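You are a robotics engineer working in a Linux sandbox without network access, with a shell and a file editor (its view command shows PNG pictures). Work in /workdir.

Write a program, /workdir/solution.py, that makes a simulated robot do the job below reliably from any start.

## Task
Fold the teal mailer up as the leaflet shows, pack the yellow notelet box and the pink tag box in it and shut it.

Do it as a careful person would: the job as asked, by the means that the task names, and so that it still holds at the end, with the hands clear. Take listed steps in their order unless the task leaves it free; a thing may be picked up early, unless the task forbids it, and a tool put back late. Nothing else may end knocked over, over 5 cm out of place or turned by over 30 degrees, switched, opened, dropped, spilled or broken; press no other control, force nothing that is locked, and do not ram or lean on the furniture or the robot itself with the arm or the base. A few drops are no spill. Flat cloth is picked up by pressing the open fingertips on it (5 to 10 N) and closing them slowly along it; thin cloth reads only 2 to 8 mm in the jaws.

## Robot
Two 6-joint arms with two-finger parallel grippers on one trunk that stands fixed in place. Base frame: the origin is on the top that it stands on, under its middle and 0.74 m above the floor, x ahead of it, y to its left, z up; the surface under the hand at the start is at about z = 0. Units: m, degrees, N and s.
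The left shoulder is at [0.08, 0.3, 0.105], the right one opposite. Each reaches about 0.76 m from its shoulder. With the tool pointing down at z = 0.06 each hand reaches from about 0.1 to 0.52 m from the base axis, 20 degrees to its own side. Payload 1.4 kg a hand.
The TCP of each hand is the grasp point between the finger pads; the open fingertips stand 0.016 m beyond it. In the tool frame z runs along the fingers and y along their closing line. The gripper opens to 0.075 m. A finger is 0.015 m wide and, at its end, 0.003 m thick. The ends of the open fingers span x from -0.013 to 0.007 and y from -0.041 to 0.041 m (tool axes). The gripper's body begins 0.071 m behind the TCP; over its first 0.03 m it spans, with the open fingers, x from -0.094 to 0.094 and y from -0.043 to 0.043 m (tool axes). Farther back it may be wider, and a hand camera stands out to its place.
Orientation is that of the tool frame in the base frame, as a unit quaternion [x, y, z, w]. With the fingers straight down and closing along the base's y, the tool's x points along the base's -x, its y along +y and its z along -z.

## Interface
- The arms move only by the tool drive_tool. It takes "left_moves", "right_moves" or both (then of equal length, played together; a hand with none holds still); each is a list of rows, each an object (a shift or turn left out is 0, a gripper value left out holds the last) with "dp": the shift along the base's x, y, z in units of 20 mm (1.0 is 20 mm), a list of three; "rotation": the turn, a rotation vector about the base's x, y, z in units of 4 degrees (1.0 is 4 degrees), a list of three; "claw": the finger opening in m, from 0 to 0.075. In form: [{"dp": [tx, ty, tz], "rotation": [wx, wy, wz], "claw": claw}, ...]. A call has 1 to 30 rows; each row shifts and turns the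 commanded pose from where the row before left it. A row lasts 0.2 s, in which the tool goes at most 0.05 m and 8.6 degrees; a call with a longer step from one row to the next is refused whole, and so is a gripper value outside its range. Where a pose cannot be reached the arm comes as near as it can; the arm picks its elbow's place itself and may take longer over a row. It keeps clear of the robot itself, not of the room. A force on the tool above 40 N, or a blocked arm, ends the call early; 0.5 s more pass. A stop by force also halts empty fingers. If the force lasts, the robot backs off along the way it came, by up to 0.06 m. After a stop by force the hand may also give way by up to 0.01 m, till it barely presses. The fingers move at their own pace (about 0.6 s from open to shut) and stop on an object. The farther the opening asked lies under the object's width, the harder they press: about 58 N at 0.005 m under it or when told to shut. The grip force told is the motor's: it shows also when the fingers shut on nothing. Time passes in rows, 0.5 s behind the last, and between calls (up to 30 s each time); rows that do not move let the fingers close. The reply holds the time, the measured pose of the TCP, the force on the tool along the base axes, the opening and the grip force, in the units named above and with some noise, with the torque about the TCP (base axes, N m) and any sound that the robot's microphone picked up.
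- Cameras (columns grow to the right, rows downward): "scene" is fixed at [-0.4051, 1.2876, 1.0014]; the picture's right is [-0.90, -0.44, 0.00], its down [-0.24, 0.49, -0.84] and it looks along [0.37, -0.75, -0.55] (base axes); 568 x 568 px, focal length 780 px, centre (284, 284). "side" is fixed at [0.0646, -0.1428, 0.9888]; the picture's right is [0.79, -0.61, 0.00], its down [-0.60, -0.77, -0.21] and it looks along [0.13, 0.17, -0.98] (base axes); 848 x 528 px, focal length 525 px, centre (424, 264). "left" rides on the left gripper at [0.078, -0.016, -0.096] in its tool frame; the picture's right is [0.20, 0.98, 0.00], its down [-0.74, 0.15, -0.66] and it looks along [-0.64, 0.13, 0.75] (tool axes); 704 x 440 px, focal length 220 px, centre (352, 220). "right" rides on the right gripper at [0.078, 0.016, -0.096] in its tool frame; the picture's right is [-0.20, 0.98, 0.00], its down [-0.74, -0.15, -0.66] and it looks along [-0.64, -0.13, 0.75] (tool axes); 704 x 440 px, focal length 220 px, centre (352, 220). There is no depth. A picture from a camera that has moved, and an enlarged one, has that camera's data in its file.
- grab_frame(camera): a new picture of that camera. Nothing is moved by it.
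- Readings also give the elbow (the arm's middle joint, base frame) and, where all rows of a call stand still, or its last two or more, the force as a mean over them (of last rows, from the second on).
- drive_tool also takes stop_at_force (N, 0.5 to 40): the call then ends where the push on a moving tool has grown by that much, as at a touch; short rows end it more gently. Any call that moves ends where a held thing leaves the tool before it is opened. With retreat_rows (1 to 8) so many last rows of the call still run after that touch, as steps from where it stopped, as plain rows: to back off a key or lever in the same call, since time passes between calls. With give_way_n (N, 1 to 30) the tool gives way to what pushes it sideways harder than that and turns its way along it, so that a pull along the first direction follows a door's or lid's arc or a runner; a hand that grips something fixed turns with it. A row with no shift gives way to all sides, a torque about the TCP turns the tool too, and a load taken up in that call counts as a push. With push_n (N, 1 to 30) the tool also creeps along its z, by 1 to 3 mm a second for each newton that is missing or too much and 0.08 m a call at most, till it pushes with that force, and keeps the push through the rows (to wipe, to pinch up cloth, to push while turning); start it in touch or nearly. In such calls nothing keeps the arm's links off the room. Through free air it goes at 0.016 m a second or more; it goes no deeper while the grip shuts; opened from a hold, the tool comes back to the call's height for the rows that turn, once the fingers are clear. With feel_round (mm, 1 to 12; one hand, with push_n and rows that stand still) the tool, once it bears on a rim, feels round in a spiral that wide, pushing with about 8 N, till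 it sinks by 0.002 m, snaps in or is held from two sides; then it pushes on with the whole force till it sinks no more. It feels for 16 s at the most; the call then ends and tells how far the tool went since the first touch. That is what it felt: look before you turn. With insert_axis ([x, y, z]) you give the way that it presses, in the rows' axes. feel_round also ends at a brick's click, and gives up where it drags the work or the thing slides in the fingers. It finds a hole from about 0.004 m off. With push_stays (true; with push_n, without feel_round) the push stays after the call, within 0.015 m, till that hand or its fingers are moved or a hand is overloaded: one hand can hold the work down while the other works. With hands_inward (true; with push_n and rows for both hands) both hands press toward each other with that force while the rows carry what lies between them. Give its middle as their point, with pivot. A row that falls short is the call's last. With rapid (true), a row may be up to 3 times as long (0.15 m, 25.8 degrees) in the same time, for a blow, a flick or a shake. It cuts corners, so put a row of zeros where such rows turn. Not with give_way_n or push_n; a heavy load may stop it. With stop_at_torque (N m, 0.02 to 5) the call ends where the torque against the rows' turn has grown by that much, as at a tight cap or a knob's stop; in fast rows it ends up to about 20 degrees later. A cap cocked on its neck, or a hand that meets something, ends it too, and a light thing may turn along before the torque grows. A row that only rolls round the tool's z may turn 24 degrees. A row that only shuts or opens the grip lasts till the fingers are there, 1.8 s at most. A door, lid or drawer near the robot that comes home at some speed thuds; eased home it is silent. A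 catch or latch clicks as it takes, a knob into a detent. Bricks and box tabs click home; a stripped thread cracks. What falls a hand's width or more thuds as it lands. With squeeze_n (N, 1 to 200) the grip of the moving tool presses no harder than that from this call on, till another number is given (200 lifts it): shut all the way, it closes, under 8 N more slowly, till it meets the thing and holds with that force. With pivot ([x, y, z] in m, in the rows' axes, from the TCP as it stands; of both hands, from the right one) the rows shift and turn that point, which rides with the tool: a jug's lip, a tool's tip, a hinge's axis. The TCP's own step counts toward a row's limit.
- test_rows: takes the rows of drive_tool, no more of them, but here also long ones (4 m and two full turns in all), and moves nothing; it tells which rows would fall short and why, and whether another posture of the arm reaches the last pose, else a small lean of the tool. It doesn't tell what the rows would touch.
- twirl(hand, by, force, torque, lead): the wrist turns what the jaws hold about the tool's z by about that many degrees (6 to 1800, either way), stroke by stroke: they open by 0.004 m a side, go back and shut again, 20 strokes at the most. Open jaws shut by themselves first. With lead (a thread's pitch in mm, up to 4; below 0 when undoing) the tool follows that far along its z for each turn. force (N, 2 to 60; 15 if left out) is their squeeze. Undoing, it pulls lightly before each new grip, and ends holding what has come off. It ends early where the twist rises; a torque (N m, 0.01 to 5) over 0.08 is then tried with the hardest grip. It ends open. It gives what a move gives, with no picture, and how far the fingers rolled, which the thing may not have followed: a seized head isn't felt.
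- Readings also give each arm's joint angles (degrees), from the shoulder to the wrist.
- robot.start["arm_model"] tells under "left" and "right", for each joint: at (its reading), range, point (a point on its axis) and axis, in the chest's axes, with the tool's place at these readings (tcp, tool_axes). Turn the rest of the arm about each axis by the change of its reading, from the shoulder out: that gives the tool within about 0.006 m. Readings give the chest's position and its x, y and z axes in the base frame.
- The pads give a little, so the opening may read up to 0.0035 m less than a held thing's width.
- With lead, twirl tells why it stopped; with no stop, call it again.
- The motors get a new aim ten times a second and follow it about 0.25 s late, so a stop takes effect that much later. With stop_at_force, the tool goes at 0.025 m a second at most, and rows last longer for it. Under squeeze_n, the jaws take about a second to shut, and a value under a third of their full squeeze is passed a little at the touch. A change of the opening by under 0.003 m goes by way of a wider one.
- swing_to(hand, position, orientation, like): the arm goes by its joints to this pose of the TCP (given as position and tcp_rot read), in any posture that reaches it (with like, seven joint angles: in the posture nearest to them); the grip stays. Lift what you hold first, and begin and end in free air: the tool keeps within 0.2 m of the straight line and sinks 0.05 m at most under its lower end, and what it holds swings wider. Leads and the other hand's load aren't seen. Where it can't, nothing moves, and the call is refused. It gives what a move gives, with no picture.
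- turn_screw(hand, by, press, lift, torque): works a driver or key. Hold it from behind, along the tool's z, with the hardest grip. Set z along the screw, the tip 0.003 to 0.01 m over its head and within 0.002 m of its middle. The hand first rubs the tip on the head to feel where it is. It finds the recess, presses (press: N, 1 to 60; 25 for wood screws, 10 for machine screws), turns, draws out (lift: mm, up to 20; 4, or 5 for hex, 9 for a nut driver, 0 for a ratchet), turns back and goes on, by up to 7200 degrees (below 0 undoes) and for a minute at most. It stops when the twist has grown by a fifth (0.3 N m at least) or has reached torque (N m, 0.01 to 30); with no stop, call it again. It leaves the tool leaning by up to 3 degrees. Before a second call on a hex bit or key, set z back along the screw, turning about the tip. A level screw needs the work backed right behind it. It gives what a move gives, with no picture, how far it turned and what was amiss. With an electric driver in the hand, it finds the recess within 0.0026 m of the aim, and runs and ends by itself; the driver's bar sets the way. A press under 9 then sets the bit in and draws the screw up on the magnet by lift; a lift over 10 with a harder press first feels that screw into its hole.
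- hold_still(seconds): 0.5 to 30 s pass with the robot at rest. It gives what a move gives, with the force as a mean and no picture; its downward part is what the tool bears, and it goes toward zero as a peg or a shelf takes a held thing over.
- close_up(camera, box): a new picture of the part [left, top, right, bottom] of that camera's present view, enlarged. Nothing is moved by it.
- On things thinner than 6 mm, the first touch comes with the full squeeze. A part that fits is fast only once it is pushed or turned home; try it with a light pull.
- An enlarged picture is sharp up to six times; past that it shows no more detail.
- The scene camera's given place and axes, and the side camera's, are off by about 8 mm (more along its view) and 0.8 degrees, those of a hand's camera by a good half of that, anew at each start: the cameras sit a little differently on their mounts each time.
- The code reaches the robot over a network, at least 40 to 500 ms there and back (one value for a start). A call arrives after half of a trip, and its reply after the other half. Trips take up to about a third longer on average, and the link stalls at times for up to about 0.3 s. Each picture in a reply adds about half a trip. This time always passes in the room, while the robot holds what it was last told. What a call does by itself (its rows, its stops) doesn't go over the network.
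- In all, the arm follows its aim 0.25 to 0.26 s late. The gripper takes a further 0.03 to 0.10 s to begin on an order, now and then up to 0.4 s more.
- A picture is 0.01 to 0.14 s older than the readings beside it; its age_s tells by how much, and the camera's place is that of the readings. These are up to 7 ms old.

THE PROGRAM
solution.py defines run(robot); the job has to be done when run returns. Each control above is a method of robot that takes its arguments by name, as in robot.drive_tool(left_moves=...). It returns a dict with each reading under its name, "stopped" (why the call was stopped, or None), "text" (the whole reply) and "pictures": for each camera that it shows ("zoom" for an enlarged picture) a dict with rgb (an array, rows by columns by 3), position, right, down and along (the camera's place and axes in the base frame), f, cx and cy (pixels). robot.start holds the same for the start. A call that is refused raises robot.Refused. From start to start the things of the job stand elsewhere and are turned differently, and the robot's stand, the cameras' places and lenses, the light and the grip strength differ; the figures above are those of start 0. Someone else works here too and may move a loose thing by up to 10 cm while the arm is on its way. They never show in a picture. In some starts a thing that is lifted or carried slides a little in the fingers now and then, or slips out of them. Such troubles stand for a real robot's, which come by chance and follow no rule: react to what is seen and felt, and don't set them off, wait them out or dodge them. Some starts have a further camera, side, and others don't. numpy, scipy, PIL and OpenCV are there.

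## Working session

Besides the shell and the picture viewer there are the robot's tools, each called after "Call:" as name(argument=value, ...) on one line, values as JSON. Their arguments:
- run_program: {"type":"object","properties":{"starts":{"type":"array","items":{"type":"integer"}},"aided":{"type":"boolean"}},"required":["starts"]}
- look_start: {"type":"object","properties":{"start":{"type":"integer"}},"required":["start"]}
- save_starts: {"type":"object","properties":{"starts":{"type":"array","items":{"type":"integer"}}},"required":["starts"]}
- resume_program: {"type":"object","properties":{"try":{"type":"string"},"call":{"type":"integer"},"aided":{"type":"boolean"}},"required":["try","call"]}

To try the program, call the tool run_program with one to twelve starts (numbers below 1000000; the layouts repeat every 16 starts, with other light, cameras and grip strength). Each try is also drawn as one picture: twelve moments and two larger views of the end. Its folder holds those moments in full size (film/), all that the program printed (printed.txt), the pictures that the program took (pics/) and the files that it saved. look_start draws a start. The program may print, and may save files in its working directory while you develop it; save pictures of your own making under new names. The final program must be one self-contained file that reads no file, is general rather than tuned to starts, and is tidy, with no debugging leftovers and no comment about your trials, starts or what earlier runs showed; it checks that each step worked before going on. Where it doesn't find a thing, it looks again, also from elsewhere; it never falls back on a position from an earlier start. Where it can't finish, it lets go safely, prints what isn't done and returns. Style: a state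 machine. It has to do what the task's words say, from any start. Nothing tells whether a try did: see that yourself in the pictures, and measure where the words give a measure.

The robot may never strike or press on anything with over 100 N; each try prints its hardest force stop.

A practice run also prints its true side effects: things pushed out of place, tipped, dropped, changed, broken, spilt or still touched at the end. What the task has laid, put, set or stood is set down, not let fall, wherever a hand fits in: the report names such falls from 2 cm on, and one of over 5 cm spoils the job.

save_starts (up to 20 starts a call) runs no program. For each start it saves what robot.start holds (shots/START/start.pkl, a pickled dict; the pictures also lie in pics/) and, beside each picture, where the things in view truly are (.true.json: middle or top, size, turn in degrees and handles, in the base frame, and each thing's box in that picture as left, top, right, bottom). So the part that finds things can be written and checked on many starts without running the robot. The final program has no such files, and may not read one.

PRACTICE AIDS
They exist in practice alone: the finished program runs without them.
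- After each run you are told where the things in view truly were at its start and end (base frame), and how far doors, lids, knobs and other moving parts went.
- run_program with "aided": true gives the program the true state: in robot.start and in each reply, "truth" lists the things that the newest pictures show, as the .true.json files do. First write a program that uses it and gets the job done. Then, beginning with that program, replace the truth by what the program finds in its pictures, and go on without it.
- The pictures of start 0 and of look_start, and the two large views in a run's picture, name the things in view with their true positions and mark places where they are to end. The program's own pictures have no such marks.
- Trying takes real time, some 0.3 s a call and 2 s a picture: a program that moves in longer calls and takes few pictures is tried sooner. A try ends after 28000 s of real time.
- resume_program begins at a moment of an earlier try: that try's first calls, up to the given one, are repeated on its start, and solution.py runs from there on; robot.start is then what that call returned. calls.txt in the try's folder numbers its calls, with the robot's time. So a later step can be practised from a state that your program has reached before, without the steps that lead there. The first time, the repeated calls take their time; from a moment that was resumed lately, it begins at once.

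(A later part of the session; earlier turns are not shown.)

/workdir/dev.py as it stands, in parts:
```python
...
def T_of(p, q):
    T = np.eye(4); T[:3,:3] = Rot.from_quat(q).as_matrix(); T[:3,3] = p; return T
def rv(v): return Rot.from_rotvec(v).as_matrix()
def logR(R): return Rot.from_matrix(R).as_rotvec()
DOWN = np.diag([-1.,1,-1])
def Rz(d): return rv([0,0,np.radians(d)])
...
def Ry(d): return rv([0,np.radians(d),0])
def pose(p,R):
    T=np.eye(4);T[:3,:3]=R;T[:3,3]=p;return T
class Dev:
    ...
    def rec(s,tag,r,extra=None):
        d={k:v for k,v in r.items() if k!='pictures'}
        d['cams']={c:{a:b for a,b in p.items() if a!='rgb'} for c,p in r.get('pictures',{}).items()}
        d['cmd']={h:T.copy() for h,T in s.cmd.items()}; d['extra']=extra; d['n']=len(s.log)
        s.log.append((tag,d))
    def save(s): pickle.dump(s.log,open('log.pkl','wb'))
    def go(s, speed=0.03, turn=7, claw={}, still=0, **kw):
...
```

View /workdir/v/a.png

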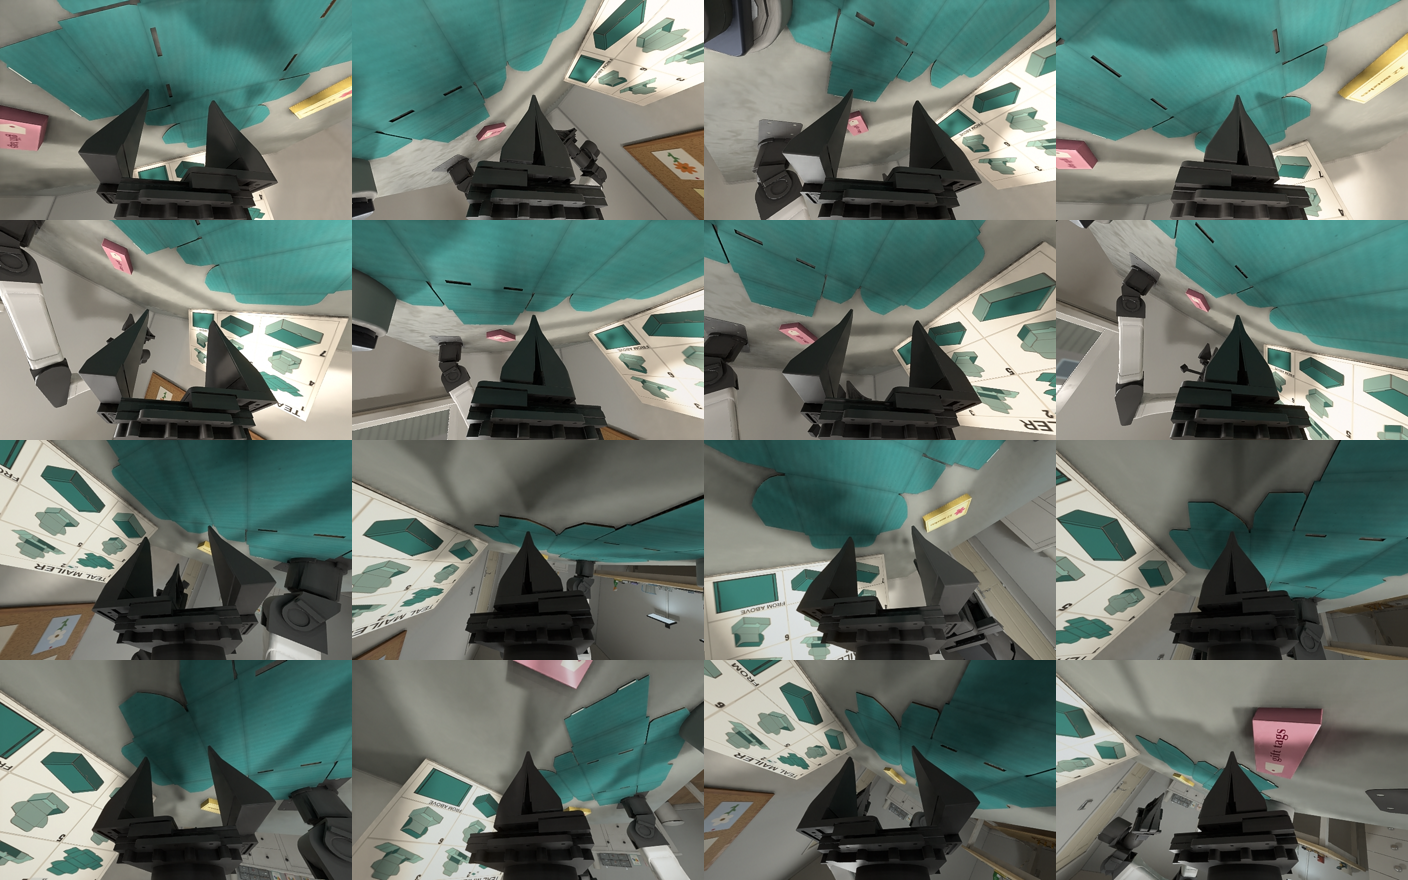

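```bash
cd /workdir; python3 -c "
import pickle,numpy as np
L=pickle.load(open('runs/004_start0/log.pkl','rb'))
base=set(L[6][1].keys())
for tag,d in L[1:]:
    if tag=='move':
        ex={k:d[k] for k in d if k not in base and 'allow' not in k}
        ls=[l for l in d['text'].split('\n') if l.split(':')[0] not in base and 'allow' not in l]
        if ex or ls: print(d['n'],ls)
print(L[6][1]['text'])
"
cat > rect.py <<'EOF'
import json,numpy as np,cv2
from dev import *
def load(f):
    c=json.load(open(f[:-4]+'.json')); c={k:np.array(v) for k,v in c.items()}; c['rgb']=cv2.imread(f)[:,:,::-1]; return c
def proj(c,P):
    d=P-c['position']; z=d@c['along']; return np.stack([c['cx']+c['f']*(d@c['right'])/z,c['cy']+c['f']*(d@c['down'])/z],-1)
if __name__=='__main__':
    c0=np.array([0.135,0.119,0.003]); R=Rz(-82.4)
    S=3
    u,v=np.meshgrid(np.arange(-30*S,230*S)/S/1000,np.arange(290*S,-130*S,-1)/S/1000)
    P=c0+np.stack([u,v,0*u],-1)@R.T
    out=None
    for k in range(1,6):
        c=load(f'runs/004_start0/pics/00{k}_zoom.png'); q=proj(c,P).astype(np.float32)-0.5
        im=cv2.remap(np.ascontiguousarray(c['rgb']),q[...,0],q[...,1],cv2.INTER_CUBIC)
        m=(q[...,0]>3)&(q[...,0]<844)&(q[...,1]>3)&(q[...,1]<524)
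        out=im if out is None else np.where(m[...,None],im,out)
    cv2.imwrite('v/rect.png',out[:,:,::-1])
EOF
python3 rect.py
```

```text
26 ["left hand out of reach, approached as far as the arm can: row 5 (row 5: the arm would meet the robot's body; short by 0.002 m and 4.0 degrees)"]
28 ["left hand out of reach, approached as far as the arm can: row 1 (row 1: the arm would meet the robot's body; short by 0.009 m and 5.0 degrees)"]
43 ['right hand out of reach, approached as far as the arm can: row 5 (row 5: the arm would meet the other arm; short by 0.013 m and 7.0 degrees)']
55 ['stops so far: 1, the hardest at 40 N', 'stopped in row 9 (right hand): the force on the tool passed its limit at 40 N (the readings are from after the stop); the commanded pose is now the measured one']
57 ['stops so far: 1, the hardest at 40 N']
59 ['stops so far: 1, the hardest at 40 N']
61 ['stops so far: 1, the hardest at 40 N']
63 ['stops so far: 1, the hardest at 40 N']
clock: 3.2
left_position: [0.1791, 0.068, 0.0416]
left_tcp_rot: [0.133, 0.98, 0.132, 0.059]
left_contact_force: [-1.2, 1.9, -0.5]
left_torque: [0.01, -0.01, -0.02]
left_grip_width: 0.0751
left_grasp_force: 0.1
left_joint angles: [64.4, 15.1, 0.0, 107.8, 66.3, 103.9, 50.1]
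left_elbow: [0.0988, 0.2183, 0.3591]
right_position: [0.3978, -0.2933, 0.1215]
right_tcp_rot: [0.003, 1.0, 0.007, -0.01]
right_contact_force: [-0.3, 0.2, -0.7]
right_torque: [0.01, 0.02, -0.01]
right_grip_width: 0.075
right_grasp_force: 0.0
right_joint angles: [0.6, 25.8, 0.0, 73.7, 81.5, 89.2, 0.9]
right_elbow: [0.1932, -0.2996, 0.3409]
left joints allow a turn about the tool's z of: [180.0, -60.0]
chest position: [-0.0, -0.0001, 0.1051]
chest axes: [[1.0, 0.0, 0.0], [0.0, 1.0, 0.0], [0.0, 0.0, 1.0]]
```

View /workdir/v/rect.png

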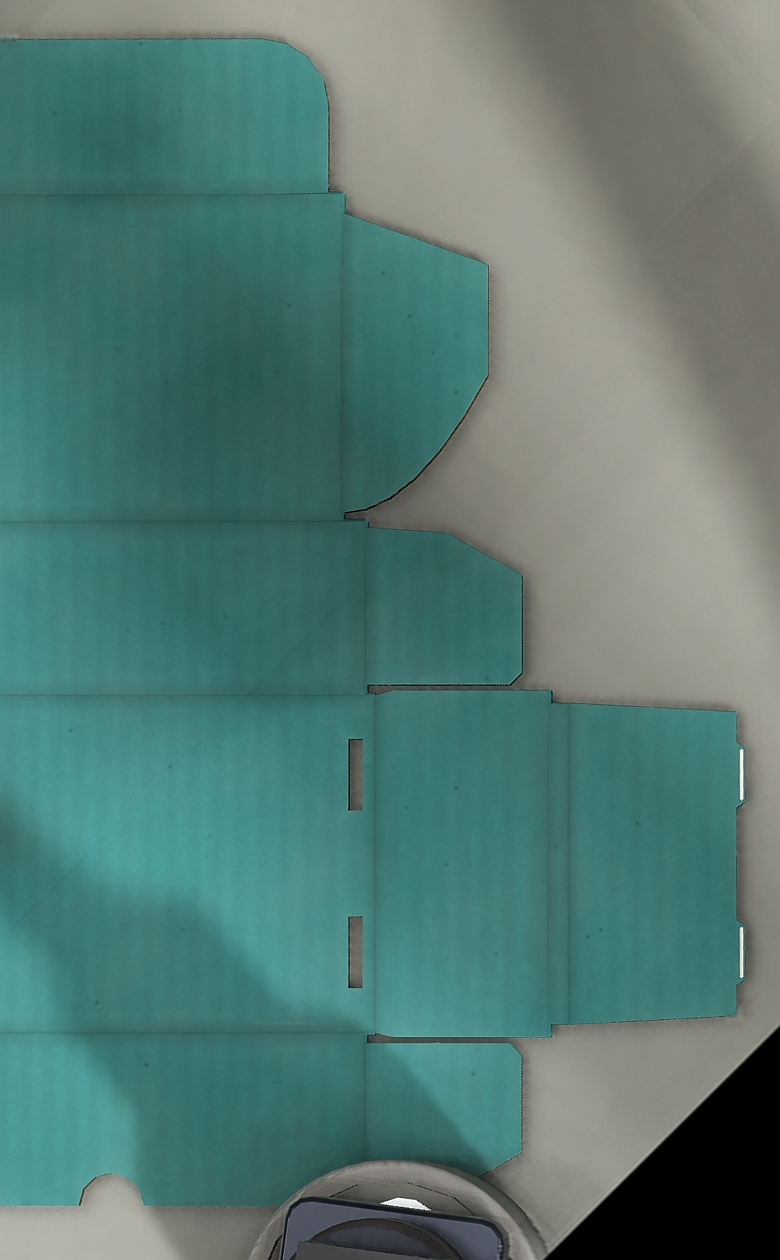

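```bash
cd /workdir
cat > vis.py <<'EOF'
import json,numpy as np,cv2
from scipy.ndimage import map_coordinates
from dev import *
from rect import load,proj
HALF=np.array([(0,275.5),(50,275.5),(58.5,273.7),(66,268.8),(70.8,261),(72.5,252),(72.5,224),(77.5,224),(77.5,217.6),(125.7,200.3),(125.7,162.8),(113,142.8),(101.3,128.7),(91.3,121.7),(84.6,118.7),(77.5,117),(77.5,114.5),(85.3,114.5),(85.3,112.3),(112.3,110.3),(137,96.6),(137,63.9),(133,59.8),(85.3,59.5),(85.3,56.5),(93.6,57.8),(146.8,57.8),(146.8,53.5),(208.8,50.8),(208.8,-50.8),(146.8,-53.5),(146.8,-57.8),(93.6,-57.8),(85.3,-56.5),(85.3,-59.5),(133,-59.8),(137,-63.9),(137,-96.6),(112.3,-110.3),(85.3,-112.3),(85.3,-114.4),(10.7,-114.4),(7.6,-106.8),(0,-103.7)])/1000
OUT=np.vstack([HALF,HALF[-2:0:-1]*[-1,1]])
def samples(step=0.004):
    P=[];N=[]
    for a,b in zip(OUT,np.roll(OUT,-1,0)):
        L=np.linalg.norm(b-a); t=(b-a)/L; n=np.array([-t[1],t[0]])
        if L<0.006: continue
        for s in np.arange(0.002,L-0.0015,step):
            p=a+t*s
            if 0.055<abs(p[1])<0.061 and abs(p[0])<0.139: continue
            if abs(p[0])>0.205 and 0.016<abs(p[1])<0.043: continue
            P.append(p);N.append(n)
    return np.c_[P,np.full(len(P),0.003)],np.c_[N,np.zeros(len(N))]
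def teal(rgb):
    f=cv2.GaussianBlur(rgb.astype(np.float32),(0,0),0.7)
    return (f[...,1]-f[...,0])/(f[...,1]+f[...,0]+12), f.max(2)
def campose(c): return pose(c['position'],np.stack([c['right'],c['down'],c['along']],1))
def pj(c,X): return np.stack([c['cx']+c['f']*X[:,0]/X[:,2],c['cy']+c['f']*X[:,1]/X[:,2]],-1)
def fit(c,M,draw=None,ranges=(30,30,20,12,8,5,4,3)):
    """M: mailer in camera frame"""
    t,val=teal(c['rgb']);H,W=t.shape
    P,N=samples();M=M.copy()
    for rg in ranges:
        X=P@M[:3,:3].T+M[:3,3]; ok=X[:,2]>0.03
        X[~ok,2]=1
        q=pj(c,X); q2=pj(c,(P+np.cross(N,[0,0,1])*1e-3)@M[:3,:3].T+M[:3,3]); tg=q2-q; tg/=np.linalg.norm(tg,axis=1)[:,None]+1e-9
        n=np.c_[-tg[:,1],tg[:,0]]; n*=np.sign(np.sum(n*(pj(c,(P+N*1e-3)@M[:3,:3].T+M[:3,3])-q),1))[:,None]
        s=np.arange(-rg-3,rg+3.1,0.5); S=q[:,None]+n[:,None]*s[None,:,None]
        v=map_coordinates(t,[S[...,1]-.5,S[...,0]-.5],order=1,cval=np.nan); b=map_coordinates(val,[S[...,1]-.5,S[...,0]-.5],order=1,cval=0)
        g=v[:,4:-8]-v[:,8:-4]; good=(v[:,:-12]>0.22)&(v[:,12:]<0.12)&(b[:,12:]>55); ss=s[6:-6]
        g=np.where(good,g,0); g=np.nan_to_num(g); k=np.argmax(g*np.exp(-0.5*(ss/rg)**2),1); ii=np.arange(len(k))
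        ok&=g[ii,k]>0.1
        w=np.clip(g-0.5*g[ii,k][:,None],0,None)*(np.abs(ss[None]-ss[k][:,None])<=2); d=(w*ss).sum(1)/(w.sum(1)+1e-9)
        E=q+n*d[:,None]
        for it in range(5):
            X=P[ok]@M[:3,:3].T+M[:3,3]; r=np.sum((pj(c,X)-E[ok])*n[ok],1)
            a=np.c_[n[ok]*c['f']/X[:,2:],-np.sum(n[ok]*X[:,:2],1)*c['f']/X[:,2]**2]
            X0=np.array([0,0,0.15]); J=np.c_[a,np.cross(X-X0,a)]
            wt=1/(1+(r/max(0.6,rg/5))**2)
            A=J.T@(J*wt[:,None]); x=-np.linalg.solve(A+np.diag([1e4]*3+[1e2]*3),J.T@(r*wt))
            Rr=rv(x[3:]); M=pose(X0+Rr@(M[:3,3]-X0)+x[:3],Rr@M[:3,:3])
    if draw:
        im=np.ascontiguousarray(c['rgb'][:,:,::-1]).copy()
        X=P@M[:3,:3].T+M[:3,3]
        for p,o,z in zip(pj(c,X),ok,X[:,2]):
            if z>0.03 and np.abs(p).max()<2000: cv2.circle(im,tuple(int(a) for a in p),1,(0,255,255) if o else (0,0,255),-1)
        cv2.imwrite(draw,im)
    return M,int((np.abs(r)<1).sum()),float(np.median(np.abs(r))),np.sqrt(np.diag(np.linalg.inv(A+np.eye(6))))
if __name__=='__main__':
    import pickle
    L=pickle.load(open('runs/004_start0/log.pkl','rb')); B=pose([0.135,0.119,0],Rz(-82.4))
    for tag,d in L:
        if tag=='pic':
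            h=list(d['cams'])[0]; c=load(f"runs/004_start0/pics/{d['n']:03d}_{h}.png"); C=campose(c)
            M,n,m,sd=fit(c,np.linalg.inv(C)@B,f"v/f{d['n']}.png")
            T=T_of(d[h+'_position'],d[h+'_tcp_rot']); Tt=B@np.linalg.inv(M)@np.linalg.inv(C)@T
            print(d['n'],h,n,round(m,2),'tcp err',np.round((Tt-T)[:3,3]*1000,1),'rot',np.round(np.degrees(logR(Tt[:3,:3]@T[:3,:3].T)),1),'in tool',np.round(np.degrees(logR(T[:3,:3].T@Tt[:3,:3])),1),np.round(sd[:3]*1000,1))
EOF
python3 vis.py
```

```text
Traceback (most recent call last):
  File "/workdir/vis.py", line 60, in <module>
    T=T_of(d[h+'_position'],d[h+'_tcp_rot']); Tt=B@np.linalg.inv(M)@np.linalg.inv(C)@T
           ~^^^^^^^^^^^^^^^
KeyError: 'left_position'
```

```bash
cd /workdir; python3 - <<'EOF'
s=open('vis.py').read()
s=s.replace("        if tag=='pic':\n","        if tag=='move': mv=d\n        if tag=='pic':\n").replace("T_of(d[h+'_position'],d[h+'_tcp_rot'])","T_of(mv[h+'_position'],mv[h+'_tcp_rot'])")
s=s.replace("np.round(sd[:3]*1000,1))","np.round(sd[:3]*1000,1),'cam',np.round((np.linalg.inv(T)@C)[:3,3]*1000,1))")
open('vis.py','w').write(s)
import pickle
L=pickle.load(open('runs/004_start0/log.pkl','rb'))
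print(L[7][1].keys(), L[7][1]['text'])
EOF
python3 vis.py
```

```text
dict_keys(['stopped', 'text', 'taken', 'truth', 'cams', 'cmd', 'extra', 'n']) taken
7 left 178 0.12 tcp err [ -7.1 -22.7  -6.1] rot [-4.7 -1.7  1.1] in tool [ 4.  -2.5 -2.2] [0.3 0.1 0.1] cam [ 77.9 -16.6 -95.7]Traceback (most recent call last):
  File "/workdir/vis.py", line 59, in <module>
    h=list(d['cams'])[0]; c=load(f"runs/004_start0/pics/{d['n']:03d}_{h}.png"); C=campose(c)
                            ~~~~^^^^^^^^^^^^^^^^^^^^^^^^^^^^^^^^^^^^^^^^^^^^^^
  File "/workdir/rect.py", line 4, in load
    c=json.load(open(f[:-4]+'.json')); c={k:np.array(v) for k,v in c.items()}; c['rgb']=cv2.imread(f)[:,:,::-1]; return c
                ~~~~^^^^^^^^^^^^^^^^
FileNotFoundError: [Errno 2] No such file or directory: 'runs/004_start0/pics/009_left.json'
```

```bash
cd /workdir; ls runs/004_start0/pics/*.png | xargs -n1 basename | tr '\n' ' '; python3 - <<'EOF'
s=open('vis.py').read()
s=s.replace("""c=load(f"runs/004_start0/pics/{d['n']:03d}_{h}.png")""","""c=load(fs.pop(0))""").replace("    for tag,d in L:","    import glob; fs=[f for f in sorted(glob.glob('runs/004_start0/pics/*.png')) if '/000_' not in f and 'zoom' not in f]\n    for tag,d in L:")
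open('vis.py','w').write(s)
EOF
python3 vis.py
```

```text
000_left.png 000_right.png 000_scene.png 000_side.png 001_zoom.png 002_zoom.png 003_zoom.png 004_zoom.png 005_zoom.png 007_left.png 010_left.png 012_left.png 014_left.png 017_left.png 019_left.png 021_left.png 024_left.png 026_left.png 029_left.png 031_left.png 033_left.png 035_left.png 038_left.png 042_right.png 044_right.png 046_right.png 049_right.png 051_right.png 054_right.png 056_right.png 058_right.png 061_right.png 063_right.png 065_right.png 068_right.png 070_right.png 072_right.png 7 left 178 0.12 tcp err [ -7.1 -22.7  -6.1] rot [-4.7 -1.7  1.1] in tool [ 4.  -2.5 -2.2] [0.3 0.1 0.1] cam [ 77.9 -16.6 -95.7]
9 left 136 0.08 tcp err [-18.6 -17.6   3.7] rot [-5.1 -0.8  0.7] in tool [-2.1 -3.3 -3.5] [0.3 0.3 0.5] cam [ 78.8 -14.2 -95. ]
11 left 162 0.11 tcp err [-17.  -23.8  -5.1] rot [-5.1 -0.5  1. ] in tool [ 1.3 -4.3 -2.6] [0.3 0.3 0.4] cam [ 79.1 -16.2 -96.6]
13 left 164 0.14 tcp err [ -6.3 -20.   -5.2] rot [-3.5 -2.9  1.1] in tool [ 1.5 -4.  -1.9] [0.5 0.3 0.2] cam [ 76.8 -16.3 -95.3]
15 left 142 0.11 tcp err [-12.1 -17.5  15.6] rot [-4.6 -1.1  0.6] in tool [ 2.  -3.8 -2.1] [0.6 0.6 0.8] cam [ 78.2 -15.8 -95.1]
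17 left 140 0.1 tcp err [-14.2 -20.2   7.2] rot [-4.5 -1.2  1.2] in tool [-1.1 -4.3 -1.8] [0.4 0.2 0.4] cam [ 78.5 -14.6 -95.9]
19 left 166 0.1 tcp err [ -9.4 -20.6   1.1] rot [-4.4 -3.1  0.9] in tool [-1.  -5.1 -1.5] [0.3 0.3 0.4] cam [ 79.5 -15.7 -97.1]
21 left 148 0.08 tcp err [ -8.8 -17.   12.5] rot [-3.3 -2.4  0.5] in tool [ 0.4 -4.   0.7] [0.4 0.4 0.5] cam [ 77.7 -15.4 -95.4]
23 left 179 0.13 tcp err [-11.2 -17.3  -7.2] rot [-4.2 -3.1  1.7] in tool [-1.4 -4.3 -3.1] [0.2 0.3 0.3] cam [ 78.6 -14.9 -96.5]
25 left 167 0.11 tcp err [-16.6 -14.8  10.5] rot [-4.6 -1.7  1.3] in tool [-4.  -3.1 -0.6] [0.8 0.1 0.5] cam [ 78.2 -15.  -95.7]
27 left 167 0.1 tcp err [-15.5 -18.2   8.2] rot [-4.  -1.9  0.4] in tool [-2.2 -3.8  0.2] [0.9 0.3 0.5] cam [ 78.4 -15.6 -96.2]
29 left 163 0.1 tcp err [-15.3 -18.6   8.8] rot [-4.1 -1.8  0.5] in tool [-2.  -4.   0.1] [0.9 0.3 0.5] cam [ 78.6 -15.3 -96.6]
31 left 135 0.06 tcp err [-19.8 -16.2  12.6] rot [-4.3 -0.3  0.3] in tool [-1.2 -4.  -1.1] [0.6 0.1 0.5] cam [ 77.5 -14.8 -95.1]
33 left 0 nan tcp err [ 0. -0.  0.] rot [-0.  0. -0.] in tool [ 0. -0.  0.] [1000. 1000. 1000.] cam [ 79.1 -16.2 -96.4]
36 right 140 0.09 tcp err [ 1.8 -3.7 -0.9] rot [-0.  -0.4 -2.1] in tool [1.3 1.  1.3] [0.8 0.7 0.4] cam [ 78.2  16.2 -95.7]
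38 right 222 0.18 tcp err [ 1.6 -5.3  1. ] rot [-1.2  1.  -3.1] in tool [0.7 1.8 2.9] [0.2 0.1 0.4] cam [ 78.7  15.3 -94.8]
40 right 164 0.14 tcp err [ 4.5 -6.8 -1.5] rot [-1.9 -0.5 -2.4] in tool [2.6 0.3 1.6] [0.5 0.2 0.2] cam [ 78.6  17.4 -95.8]
42 right 138 0.18 tcp err [-1.5 -1.4  1.3] rot [-0.9 -0.4 -2.3] in tool [0.5 1.5 2. ] [0.2 0.1 0.2] cam [ 78.3  14.9 -95.7]
44 right 105 0.18 tcp err [ 3.7 -2.2  1.3] rot [-0.7 -1.3 -2.3] in tool [1.7 0.9 1.9] [0.3 0.4 0.4] cam [ 78.3  17.  -96.1]
46 right 206 0.17 tcp err [ 1.9 -1.3  3.6] rot [-1.  -0.9 -2.5] in tool [1.5 0.9 2.2] [0.2 0.3 0.4] cam [ 78.1  15.7 -95.6]
48 right 202 0.14 tcp err [-0.3 -3.7  0.3] rot [ 0.1  0.1 -1.9] in tool [0.7 1.1 1.4] [0.2 0.2 0.3] cam [ 78.1  16.4 -95.1]
50 right 205 0.14 tcp err [ 1.5 -3.3  2.9] rot [-0.5  1.  -2.8] in tool [-0.1  1.   2.8] [0.5 0.3 0.7] cam [ 78.   16.4 -94.9]
52 right 235 0.19 tcp err [-0.4 -6.6  3.5] rot [-1.1  1.8 -2.1] in tool [-0.6  0.5  2.9] [0.6 0.3 1.2] cam [ 78.7  16.  -95.2]
54 right 263 0.14 tcp err [ 1.3 -3.1  2.7] rot [ 0.   0.9 -1.9] in tool [0.6 0.5 1.9] [0.4 0.3 0.6] cam [ 78.7  17.4 -96.2]
56 right 190 0.19 tcp err [ 0.5 -4.3  0.8] rot [-0.1  1.6 -2.1] in tool [-0.1  0.9  2.5] [0.6 0.4 0.8] cam [ 78.7  16.3 -95.6]
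58 right 240 0.2 tcp err [ 1.6 -4.2 -0.6] rot [-0.2  0.4 -1.6] in tool [0.3 0.8 1.4] [0.1 0.1 0.2] cam [ 78.8  16.6 -96.4]
60 right 187 0.13 tcp err [ 2.3 -1.9  4.7] rot [-0.3 -1.  -2.2] in tool [1.4 0.6 2. ] [1.  0.6 1.9] cam [ 79.1  16.9 -96.4]
62 right 185 0.19 tcp err [-2.1 -2.7  3.2] rot [-0.4  0.2 -2.5] in tool [-0.   0.9  2.4] [0.5 0.4 0.5] cam [ 78.4  15.  -95.1]
numpy/_core/fromnumeric.py:3860: RuntimeWarning: Mean of empty slice.
  return _methods._mean(a, axis=axis, dtype=dtype,
numpy/_core/_methods.py:144: RuntimeWarning: invalid value encountered in scalar divide
  ret = ret.dtype.type(ret / rcount)
```

```bash
cd /workdir; cat > kin.py <<'EOF'
import numpy as np
from dev import *
def rot(a,t):
    K=np.array([[0,-a[2],a[1]],[a[2],0,-a[0]],[-a[1],a[0],0]]); return np.eye(3)+np.sin(t)*K+(1-np.cos(t))*K@K
J6=[0,1,3,4,5,6]
class Kin:
    def __init__(s,start,h):
        m=start['arm_model'][h]; c=np.array(start['chest position'])
        s.q0=np.radians(np.array(m['at'])[J6]); s.pt=np.array(m['point'])[J6]+c; s.ax=np.array(m['axis'])[J6]; s.ax/=np.linalg.norm(s.ax,axis=1)[:,None]
        s.lim=np.radians(np.array(m['range'])[J6]); U,_,V=np.linalg.svd(np.array(m['tool_axes']).T); s.T0=pose(np.array(m['tcp'])+c,U@V)
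    def frames(s,q):
        T=np.eye(4);P=[];A=[]
        for p,a,t in zip(s.pt,s.ax,q-s.q0):
            P.append(T[:3,:3]@p+T[:3,3]);A.append(T[:3,:3]@a);R=rot(a,t);T=T@pose(p-R@p,R)
        return T@s.T0,np.array(P),np.array(A)
    def fk(s,q): return s.frames(q)[0]
    def jac(s,q):
        T,P,A=s.frames(q); return T,np.vstack([np.cross(A,T[:3,3]-P).T,A.T])
    def ik(s,G,q):
        q=q.copy()
        for i in range(40):
            T,J=s.jac(q); e=np.r_[G[:3,3]-T[:3,3],logR(G[:3,:3]@T[:3,:3].T)]
            if np.abs(e).max()<1e-6:break
            d=np.linalg.solve(J.T@J+1e-6*np.eye(6),J.T@e); q+=d*min(1,0.4/np.abs(d).max())
        return q
def jq(d,h): return np.radians(np.array(d[h+'_joint angles'])[J6])
if __name__=='__main__':
    import pickle
    np.set_printoptions(suppress=True,linewidth=200)
    for st in (0,1,2,5,14):
        S=pickle.load(open(f'shots/{st}/start.pkl','rb'))
        for h in ('left','right'):
            K=Kin(S,h); T,P,A=K.frames(np.radians([0,0,90,90,90,0.]))
            print(st,h,np.round(P[1:,:]*1000,1).ravel(),np.round(T[:3,3]*1000,1),np.round(np.degrees(logR(T[:3,:3]@DOWN.T)),2))
    print(np.round(A,3))
    L=pickle.load(open('runs/004_start0/log.pkl','rb'))
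    for tag,d in L[:20]:
        if tag=='move':
            K=Kin(L[0][1],'left');T=K.fk(jq(d,'left'));M=T_of(d['left_position'],d['left_tcp_rot'])
            print(np.round((T-M)[:3,3]*1000,1),np.round(np.degrees(logR(T[:3,:3]@M[:3,:3].T)),2))
EOF
python3 kin.py
```

```text
0 left [ 80.  299.9 105.1  79.9 299.9 369.1 325.  299.9 429.1 364.5 299.9 355.2 325.  299.9 319.9] [281.  299.9 188.8] [-0. -0. -0.]
0 right [  80.  -300.1  105.1   79.9 -300.1  369.2  325.  -300.1  429.2  364.4 -300.1  355.1  324.9 -300.1  319.9] [ 281.  -300.1  188.8] [-0. -0.  0.]
1 left [ 80.  300.  105.   80.  300.  369.  325.  300.  429.  364.5 300.  355.  325.  300.  319.7] [281.  300.  188.7] [-0.  0.  0.]
1 right [  80.  -300.   105.    80.  -300.   369.1  324.9 -300.   429.   364.5 -300.   355.1  325.  -300.   319.8] [ 281.  -300.   188.8] [-0.   -0.01 -0.  ]
2 left [ 80.  300.1 105.1  79.9 300.1 369.1 325.  300.1 429.1 364.5 300.1 355.1 325.  300.1 319.8] [281.1 300.1 188.8] [ 0.   -0.   -0.01]
2 right [  80.  -299.9  105.1   80.  -299.9  369.1  325.  -299.9  429.2  364.5 -299.9  355.2  325.  -299.9  319.9] [ 281.  -299.9  188.8] [ 0. -0.  0.]
5 left [ 80.  299.9 105.   80.  299.8 369.1 325.  299.9 429.1 364.4 299.9 355.  325.  299.9 319.7] [281.  299.9 188.8] [ 0.    0.01 -0.01]
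5 right [  80.  -300.1  105.    80.  -300.   369.1  324.9 -300.1  429.1  364.5 -300.1  355.1  324.9 -300.1  319.8] [ 281.  -300.1  188.7] [ 0.   -0.01 -0.  ]
14 left [ 79.9 299.9 105.   79.9 299.9 369.  324.8 299.8 429.  364.4 299.9 355.  324.9 299.9 319.7] [280.9 299.9 188.7] [-0.  0.  0.]
14 right [  79.9 -300.1  105.    79.9 -300.   369.   324.9 -300.   429.   364.4 -300.1  355.1  324.9 -300.1  319.7] [ 280.9 -300.1  188.7] [0. 0. 0.]
[[ 0.  0.  1.]
 [-0.  1.  0.]
 [-0.  1.  0.]
 [-0.  1.  0.]
 [-1. -0.  0.]
 [-0.  0. -1.]]
[-0.1  0.3 -0.2] [0.02 0.07 0.04]
[-0.   0.4  0. ] [ 0.1  -0.02 -0.04]
[ 0.3 -0.5  0.2] [ 0.01 -0.06 -0.05]
[ 0.1 -0.2  0.1] [ 0.01 -0.05 -0.  ]
[ 0.2 -0.2 -0.1] [-0.01  0.01 -0.06]
[-0.2 -0.  -0.4] [ 0.11  0.12 -0.03]
[ 0.1 -0.   0.2] [-0.03  0.06  0.01]
```

```bash
cd /workdir; cat > cal0.py <<'EOF'
import pickle,glob,sys
from vis import *
from kin import *
from scipy.optimize import least_squares
np.set_printoptions(suppress=True,linewidth=200,precision=2)
L=pickle.load(open('runs/004_start0/log.pkl','rb')); B=pose([0.135,0.119,0],Rz(-82.4))
S=pickle.load(open('shots/0/start.pkl','rb'))
fs=[f for f in sorted(glob.glob('runs/004_start0/pics/*.png')) if '/000_' not in f and 'zoom' not in f]
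D={'left':[],'right':[]};K={h:Kin(S,h) for h in D}
X={h:np.linalg.inv(T_of(S[h+'_position'],S[h+'_tcp_rot']))@campose(S['pictures'][h]) for h in D}
mv=L[0][1]
for tag,d in L:
    if tag=='move': pm=mv;mv=d
    if tag=='pic':
        h=list(d['cams'])[0]; c=load(fs.pop(0)); C=campose(c)
        M,n,m,sd=fit(c,np.linalg.inv(C)@B)
        if n<50: continue
        q=K[h].ik(C@np.linalg.inv(X[h]),jq(mv,h))
        D[h].append((q,B@np.linalg.inv(M),np.sign(q-jq(pm,h)),np.degrees(q-jq(mv,h))))
def grav(k,q):
    T,P,A=k.frames(q)
    ms=[(1.2,(P[1]+P[2])/2,1),(1.0,(P[2]+P[3])/2,2),(0.45,P[4],3),(0.4,P[5],4),(0.6,T[:3,3]+T[:3,:3]@[-0.04,0,-0.09],5)]
    return np.array([sum(A[j]@np.cross(p-P[j],[0,0,-9.81*m]) for m,p,l in ms if l>=j) for j in range(6)])
for h in D:
    print(h,'settle',np.array([d[3] for d in D[h]]).std(0))
    G=[grav(K[h],d[0]) for d in D[h]]
    for name,use in [('off+cam',[0,1]),('+flex',[0,1,2]),('+lashG',[0,1,2,3]),('+lashdir',[0,1,2,4]),('+base',[0,1,2,5]),('all',[0,1,2,3,4,5])]:
        def res(x,full=False):
            p=np.zeros((6,6));p[use]=x.reshape(-1,6);r=[]
            for (q,C,sg,_),g in zip(D[h],G):
                T=pose(p[5,:3]/1000,rv(np.radians(p[5,3:])))@K[h].fk(q+np.radians(p[0]+p[2]*g+p[3]*np.tanh(g/0.05)+p[4]*sg))@X[h]@pose(p[1,:3]/1000,rv(np.radians(p[1,3:])))
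                e=(T@np.linalg.inv(X[h])-C@np.linalg.inv(X[h]))[:3,3]*1000
                r.append(np.r_[e,np.degrees(logR(T[:3,:3]@C[:3,:3].T))*3])
            if full: return np.array(r),p
            return np.r_[np.ravel(r),x*0.1]
        o=least_squares(res,np.zeros(6*len(use)));r,p=res(o.x,True)
        print(name,'rms',r.std(0)/[1,1,1,3,3,3]); 
        if name in('+flex','all'): print(p)
EOF
python3 cal0.py 2>/dev/null
```

```text
left settle [0.21 0.1  0.12 0.35 0.28 0.39]
off+cam rms [1.73 2.46 3.76 0.58 0.5  0.38]
+flex rms [1.78 2.12 2.07 0.56 0.49 0.36]
[[ 2.09 -3.94  7.79 -4.18 -0.52  5.97]
 [-4.55  1.74  4.6   0.23 -1.28  2.91]
 [ 0.    0.2  -1.14  1.76  1.7   9.7 ]
 [ 0.    0.    0.    0.    0.    0.  ]
 [ 0.    0.    0.    0.    0.    0.  ]
 [ 0.    0.    0.    0.    0.    0.  ]]
+lashG rms [1.68 1.96 1.91 0.62 0.47 0.32]
+lashdir rms [1.7  2.05 2.09 0.57 0.5  0.31]
+base rms [0.65 0.58 0.56 0.25 0.17 0.31]
all rms [0.41 0.52 0.37 0.13 0.21 0.16]
[[ 3.06 -0.51  0.22 -4.23 -0.56  2.64]
 [-2.23  1.74  3.45 -0.02 -1.01  1.16]
 [ 0.   -0.   -0.17  0.24  0.57 -0.06]
 [ 0.    0.29  0.22  0.13 -0.06 -0.33]
 [-0.11 -0.01 -0.02 -0.16 -0.15 -0.24]
 [-1.43 -1.6  -2.18  0.07 -0.07  3.32]]
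right settle [0.09 0.1  0.1  0.24 0.27 0.45]
off+cam rms [1.3  1.05 1.04 0.3  0.21 0.39]
+flex rms [1.26 0.95 0.95 0.21 0.17 0.39]
[[-0.14  0.21 -0.93  0.93  1.03  1.32]
 [ 0.5   2.6   0.09 -0.81 -0.94 -0.09]
 [ 0.    0.05  0.08  0.51  1.74  2.45]
 [ 0.    0.    0.    0.    0.    0.  ]
 [ 0.    0.    0.    0.    0.    0.  ]
 [ 0.    0.    0.    0.    0.    0.  ]]
+lashG rms [1.26 0.94 0.94 0.21 0.16 0.39]
+lashdir rms [0.93 0.85 0.9  0.22 0.17 0.3 ]
+base rms [1.04 0.81 0.43 0.16 0.12 0.34]
all rms [0.64 0.73 0.47 0.15 0.14 0.23]
[[-0.74  0.13 -0.03  0.77  0.48  1.81]
 [ 0.69  4.16  0.11 -0.83 -1.05  0.14]
 [-0.    0.05 -0.07  0.26  1.75 -0.07]
 [ 0.    0.13 -0.03  0.77 -0.07  0.09]
 [-0.12 -0.07 -0.09 -0.16 -0.21 -0.31]
 [ 1.05 -2.78 -5.56 -0.16 -1.16  1.  ]]
```

```bash
cd /workdir
cat > solution.py <<'EOF'
import sys; sys.path.insert(0,'/workdir')
from dev import *
def run(robot):
    d=Dev(robot); rng=np.random.default_rng(1)
    C={'left':pose([0.3,0.17,0.1],Rz(-35)@DOWN),'right':pose([0.3,-0.17,0.1],Rz(35)@Ry(-25)@DOWN)}
    for k in range(50):
        if k==25:
            for h in C:
                r=robot.swing_to(hand=h,position=C[h][:3,3].tolist(),orientation=Rot.from_matrix(C[h][:3,:3]).as_quat().tolist()); d.cmd[h]=C[h].copy(); d.last=r; d.rec('swing',r)
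        G={h:pose(C[h][:3,3]+rng.uniform(-0.04,0.04,3),rv(rng.uniform(-0.2,0.2,3))@C[h][:3,:3]) for h in C}
        sp=[0.004,0.01,0.03][k%3]
        d.go(speed=sp,turn=sp*250,**G)
        if k%5==0:
            r=robot.hold_still(seconds=1.0); d.rec('hold',r)
    d.save()
EOF
```

```text
(no output)
```

Call:
run_program(starts=[15,9])

```text
start 15: the program ran to its end; ended at 169 s after 64 calls; force stops 0; side effects: none; picture: runs/005_start15/film.png
truly, at the start (base frame, m): teal mailer middle [0.217, 0.009, 0.002], turned 87.0 degrees; yellow notelet box middle [0.201, -0.343, 0.009], turned 94.0 degrees; teal mailer inside top [0.213, 0.009, 0.003], turned 87.0 degrees; pink tag box middle [0.238, 0.41, 0.009], turned -61.0 degrees; teal mailer left front ear middle [0.295, -0.105, 0.002], turned to -0.0 degrees (shut 90.0, open 0.0); teal mailer left inner wall middle [0.207, -0.172, 0.002], turned to 0.0 degrees (shut 90.0, open 0.0); teal mailer left wall top middle [0.209, -0.14, 0.002], turned to 0.0 degrees (shut 90.0, open 0.0); teal mailer left outer wall middle [0.21, -0.108, 0.002], turned to -0.0 degrees (shut 90.0, open 0.0); teal mailer right inner wall middle [0.228, 0.191, 0.002], turned to 0.0 degrees (shut 90.0, open 0.0); teal mailer front wall middle [0.302, 0.004, 0.002], turned to 0.0 degrees (shut 90.0, open 0.0); teal mailer right wall top middle [0.226, 0.159, 0.002], turned to 0.0 degrees (shut 90.0, open 0.0); teal mailer left back ear middle [0.127, -0.096, 0.002], turned to 0.0 degrees (shut 90.0, open 0.0); second type tray middle [0.195, 0.3, -0.202], turned 90.0 degrees; teal mailer right outer wall middle [0.224, 0.126, 0.002], turned to -0.0 degrees (shut 90.0, open 0.0); teal mailer right front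 ear middle [0.308, 0.114, 0.002], turned to -0.0 degrees (shut 90.0, open 0.0); teal mailer right back ear middle [0.14, 0.124, 0.002], turned to 0.0 degrees (shut 90.0, open 0.0)
truly, at the end (base frame, m): teal mailer middle [0.217, 0.009, 0.002], turned 87.0 degrees; yellow notelet box middle [0.201, -0.343, 0.009], turned 94.0 degrees; teal mailer inside top [0.213, 0.009, 0.003], turned 87.0 degrees; pink tag box middle [0.238, 0.41, 0.009], turned -61.0 degrees; teal mailer left front ear middle [0.295, -0.105, 0.002], turned to -0.0 degrees (shut 90.0, open 0.0); teal mailer right front ear middle [0.308, 0.114, 0.002], turned to -0.0 degrees (shut 90.0, open 0.0); teal mailer right wall top middle [0.226, 0.159, 0.002], turned to 0.0 degrees (shut 90.0, open 0.0); teal mailer right inner wall middle [0.228, 0.191, 0.002], turned to 0.0 degrees (shut 90.0, open 0.0); teal mailer left inner wall middle [0.207, -0.172, 0.002], turned to 0.0 degrees (shut 90.0, open 0.0); teal mailer right outer wall middle [0.224, 0.126, 0.002], turned to -0.0 degrees (shut 90.0, open 0.0); teal mailer left wall top middle [0.209, -0.14, 0.002], turned to 0.0 degrees (shut 90.0, open 0.0); teal mailer left outer wall middle [0.21, -0.108, 0.002], turned to -0.0 degrees (shut 90.0, open 0.0); teal mailer front wall middle [0.302, 0.004, 0.002], turned to 0.0 degrees (shut 90.0, open 0.0); teal mailer right back ear middle [0.14, 0.124, 0.002], turned to 0.0 degrees (shut 90.0, open 0.0); teal mailer left back ear middle [0.127, -0.096, 0.002], turned to 0.0 degrees (shut 90.0, open 0.0); teal mailer back wall middle [0.132, 0.014, 0.002], turned to -0.0 degrees (shut 90.0, open 0.0)
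truly, parts that move: teal mailer left front ear turns from 90 (shut) to 0 (open) degrees: -0 at the start, -0 to -0 on the way, -0 at the end; teal mailer left inner wall turns from 90 (shut) to 0 (open) degrees: 0 at the start, 0 to 0 on the way, 0 at the end; teal mailer left wall top turns from 90 (shut) to 0 (open) degrees: 0 at the start, 0 to 0 on the way, 0 at the end; teal mailer left outer wall turns from 90 (shut) to 0 (open) degrees: -0 at the start, -0 to -0 on the way, -0 at the end; teal mailer right inner wall turns from 90 (shut) to 0 (open) degrees: 0 at the start, 0 to 0 on the way, 0 at the end; teal mailer front wall turns from 90 (shut) to 0 (open) degrees: 0 at the start, 0 to 0 on the way, 0 at the end; teal mailer right wall top turns from 90 (shut) to 0 (open) degrees: 0 at the start, 0 to 0 on the way, 0 at the end; teal mailer left back ear turns from 90 (shut) to 0 (open) degrees: 0 at the start, 0 to 0 on the way, 0 at the end

start 9: the program ran to its end; ended at 163 s after 63 calls; force stops 0; side effects: none; picture: runs/005_start9/film.png
truly, at the start (base frame, m): teal mailer middle [0.328, -0.158, 0.002], turned 92.0 degrees; yellow notelet box middle [0.109, -0.465, 0.009], turned -34.0 degrees; teal mailer inside top [0.324, -0.158, 0.003], turned 92.0 degrees; pink tag box middle [0.274, 0.22, 0.009], turned -17.0 degrees; teal mailer left front ear middle [0.416, -0.265, 0.002], turned to -0.0 degrees (shut 90.0, open 0.0); teal mailer left wall top middle [0.334, -0.308, 0.002], turned to 0.0 degrees (shut 90.0, open 0.0); teal mailer left outer wall middle [0.332, -0.276, 0.002], turned to -0.0 degrees (shut 90.0, open 0.0); teal mailer left inner wall middle [0.335, -0.34, 0.002], turned to 0.0 degrees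 (shut 90.0, open 0.0); teal mailer front wall middle [0.413, -0.155, 0.002], turned to 0.0 degrees (shut 90.0, open 0.0); teal mailer left back ear middle [0.248, -0.271, 0.002], turned to 0.0 degrees (shut 90.0, open 0.0); teal mailer back wall middle [0.243, -0.161, 0.002], turned to -0.0 degrees (shut 90.0, open 0.0); teal mailer left lid wing middle [0.162, -0.262, 0.002], turned to 0.0 degrees (shut 90.0, open 0.0); teal mailer right front ear middle [0.409, -0.045, 0.002], turned to -0.0 degrees (shut 90.0, open 0.0); teal mailer right outer wall middle [0.324, -0.041, 0.002], turned to -0.0 degrees (shut 90.0, open 0.0); teal mailer lid middle [0.159, -0.164, 0.002], turned to -0.0 degrees (shut 90.0, open 0.0); teal mailer right inner wall middle [0.322, 0.023, 0.002], turned to 0.0 degrees (shut 90.0, open 0.0)
truly, at the end (base frame, m): teal mailer middle [0.328, -0.158, 0.002], turned 92.0 degrees; yellow notelet box middle [0.109, -0.465, 0.009], turned -34.0 degrees; teal mailer inside top [0.324, -0.158, 0.003], turned 92.0 degrees; pink tag box middle [0.31, 0.282, 0.009], turned -20.0 degrees; teal mailer front wall middle [0.413, -0.155, 0.002], turned to 0.0 degrees (shut 90.0, open 0.0); teal mailer back wall middle [0.243, -0.161, 0.002], turned to -0.0 degrees (shut 90.0, open 0.0); teal mailer left outer wall middle [0.332, -0.276, 0.002], turned to -0.0 degrees (shut 90.0, open 0.0); teal mailer left front ear middle [0.416, -0.265, 0.002], turned to -0.0 degrees (shut 90.0, open 0.0); teal mailer left back ear middle [0.248, -0.271, 0.002], turned to 0.0 degrees (shut 90.0, open 0.0); teal mailer left wall top middle [0.334, -0.308, 0.002], turned to 0.0 degrees (shut 90.0, open 0.0); teal mailer right outer wall middle [0.324, -0.041, 0.002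], turned to -0.0 degrees (shut 90.0, open 0.0); teal mailer right front ear middle [0.409, -0.045, 0.002], turned to -0.0 degrees (shut 90.0, open 0.0); teal mailer right back ear middle [0.24, -0.051, 0.002], turned to 0.0 degrees (shut 90.0, open 0.0); teal mailer right inner wall middle [0.322, 0.023, 0.002], turned to 0.0 degrees (shut 90.0, open 0.0); teal mailer left inner wall middle [0.335, -0.34, 0.002], turned to 0.0 degrees (shut 90.0, open 0.0); teal mailer right wall top middle [0.323, -0.008, 0.002], turned to 0.0 degrees (shut 90.0, open 0.0)
truly, parts that move: teal mailer left front ear turns from 90 (shut) to 0 (open) degrees: -0 at the start, -0 to -0 on the way, -0 at the end; teal mailer left wall top turns from 90 (shut) to 0 (open) degrees: 0 at the start, 0 to 0 on the way, 0 at the end; teal mailer left outer wall turns from 90 (shut) to 0 (open) degrees: -0 at the start, -0 to -0 on the way, -0 at the end; teal mailer left inner wall turns from 90 (shut) to 0 (open) degrees: 0 at the start, 0 to 0 on the way, 0 at the end; teal mailer front wall turns from 90 (shut) to 0 (open) degrees: 0 at the start, 0 to 0 on the way, 0 at the end; teal mailer left back ear turns from 90 (shut) to 0 (open) degrees: 0 at the start, 0 to 0 on the way, 0 at the end; teal mailer back wall turns from 90 (shut) to 0 (open) degrees: -0 at the start, -0 to -0 on the way, -0 at the end; teal mailer left lid wing turns from 90 (shut) to 0 (open) degrees: 0 at the start, 0 to 0 on the way, 0 at the end
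```

```bash
cd /workdir; cat > fr.py <<'EOF'
import pickle
from kin import *
np.set_printoptions(suppress=True,linewidth=200,precision=2)
def grav(k,q):
    T,P,A=k.frames(q)
    ms=[(1.2,(P[1]+P[2])/2,1),(1.0,(P[2]+P[3])/2,2),(0.45,P[4],3),(0.4,P[5],4),(0.6,T[:3,3]+T[:3,:3]@[-0.04,0,-0.09],5)]
    return np.array([sum(A[j]@np.cross(p-P[j],[0,0,-9.81*m]) for m,p,l in ms if l>=j) for j in range(6)])
import cv2
img=np.full((1000,1500,3),255,np.uint8)
row=0
for st in (15,9):
    L=pickle.load(open(f'runs/005_start{st}/log.pkl','rb'))
    for h in ('left','right'):
        K=Kin(L[0][1],h); pq=jq(L[0][1],h); R=[];after=0;H=[]
        for tag,d in L[1:]:
            q=jq(d,h); qc=K.ik(d['cmd'][h],q)
            if tag=='swing': after=1
            if tag=='move': R.append((np.degrees(qc-pq),np.degrees(q-qc),after,grav(K,q)))
            if tag=='hold': H.append(np.degrees(q-pq))
            pq=q
        print(st,h,'creep',np.abs(H).mean(0))
        for j in range(6):
            for a,e,af,g in R:
                cv2.circle(img,(int(j*250+125+np.clip(a[j],-12,12)*10),int(row*250+125-e[j]*40)),2,(0,0,255) if af else (255,0,0),-1)
            cv2.line(img,(j*250,row*250+125),(j*250+250,row*250+125),(0,0,0)); cv2.rectangle(img,(j*250,row*250+85),(j*250+250,row*250+165),(200,200,200))
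        for af in (0,1):
            A=np.array([r[0] for r in R if r[2]==af]);E=np.array([r[1] for r in R if r[2]==af])
            up=np.array([E[A[:,j]>3,j].mean() for j in range(6)]);dn=np.array([E[A[:,j]<-3,j].mean() for j in range(6)])
            print('  after' if af else '  before','half',(dn-up)/2,'bias',(dn+up)/2,'sd',np.array([E[A[:,j]>3,j].std() for j in range(6)]))
        row+=1
cv2.imwrite('v/a.png',img)
EOF
python3 fr.py
```

```text
15 left creep [0.06 0.02 0.12 0.43 0.26 0.35]
  before half [2.9  1.43 1.2  1.45 1.46 2.15] bias [-1.89  0.63  0.23 -0.91 -0.32 -0.62] sd [11.7   2.06  1.83  0.6   2.09  4.97]
  after half [0.36 1.52 2.03 1.74 1.29 1.12] bias [-0.81 -2.99  4.72 -2.84  0.73 -1.39] sd [0.36 1.42 2.77 1.25 0.46 0.67]
15 right creep [0.04 0.04 0.15 0.44 0.49 0.3 ]
  before half [1.4  1.45 1.94 1.81 1.24 1.38] bias [-0.72 -0.03 -0.61  1.04 -0.13  0.49] sd [5.02 0.25 4.37 0.43 0.81 0.36]
  after half [0.58 0.8  1.01 1.11 1.18 1.2 ] bias [-0.46  0.67 -0.32  0.36  0.32  0.96] sd [0.23 0.29 0.29 0.54 0.51 0.78]
9 left creep [0.04 0.05 0.06 0.42 0.2  0.32]
  before half [0.94 1.17 1.24 1.28 1.29 1.42] bias [-0.42  0.48 -0.54 -0.19  0.1   0.  ] sd [2.55 0.32 1.65 0.63 1.04 0.55]
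  after half [0.43 1.49 2.09 1.62 1.31 1.28] bias [-0.71 -3.01  4.86 -2.93  0.69 -1.25] sd [0.35 1.41 2.81 1.37 0.49 0.68]
9 right creep [0.03 0.07 0.16 0.48 0.47 0.27]
  before half [0.8  0.93 1.55 1.66 1.27 1.31] bias [-0.29 -0.47  0.12  0.69  0.16  0.13] sd [2.5  0.35 1.75 0.44 0.68 0.34]
  after half [0.41 0.74 1.13 1.35 1.3  1.37] bias [-0.45  0.55 -0.29  0.38  0.35  1.  ] sd [0.4  0.29 0.38 0.48 0.62 1.01]
```

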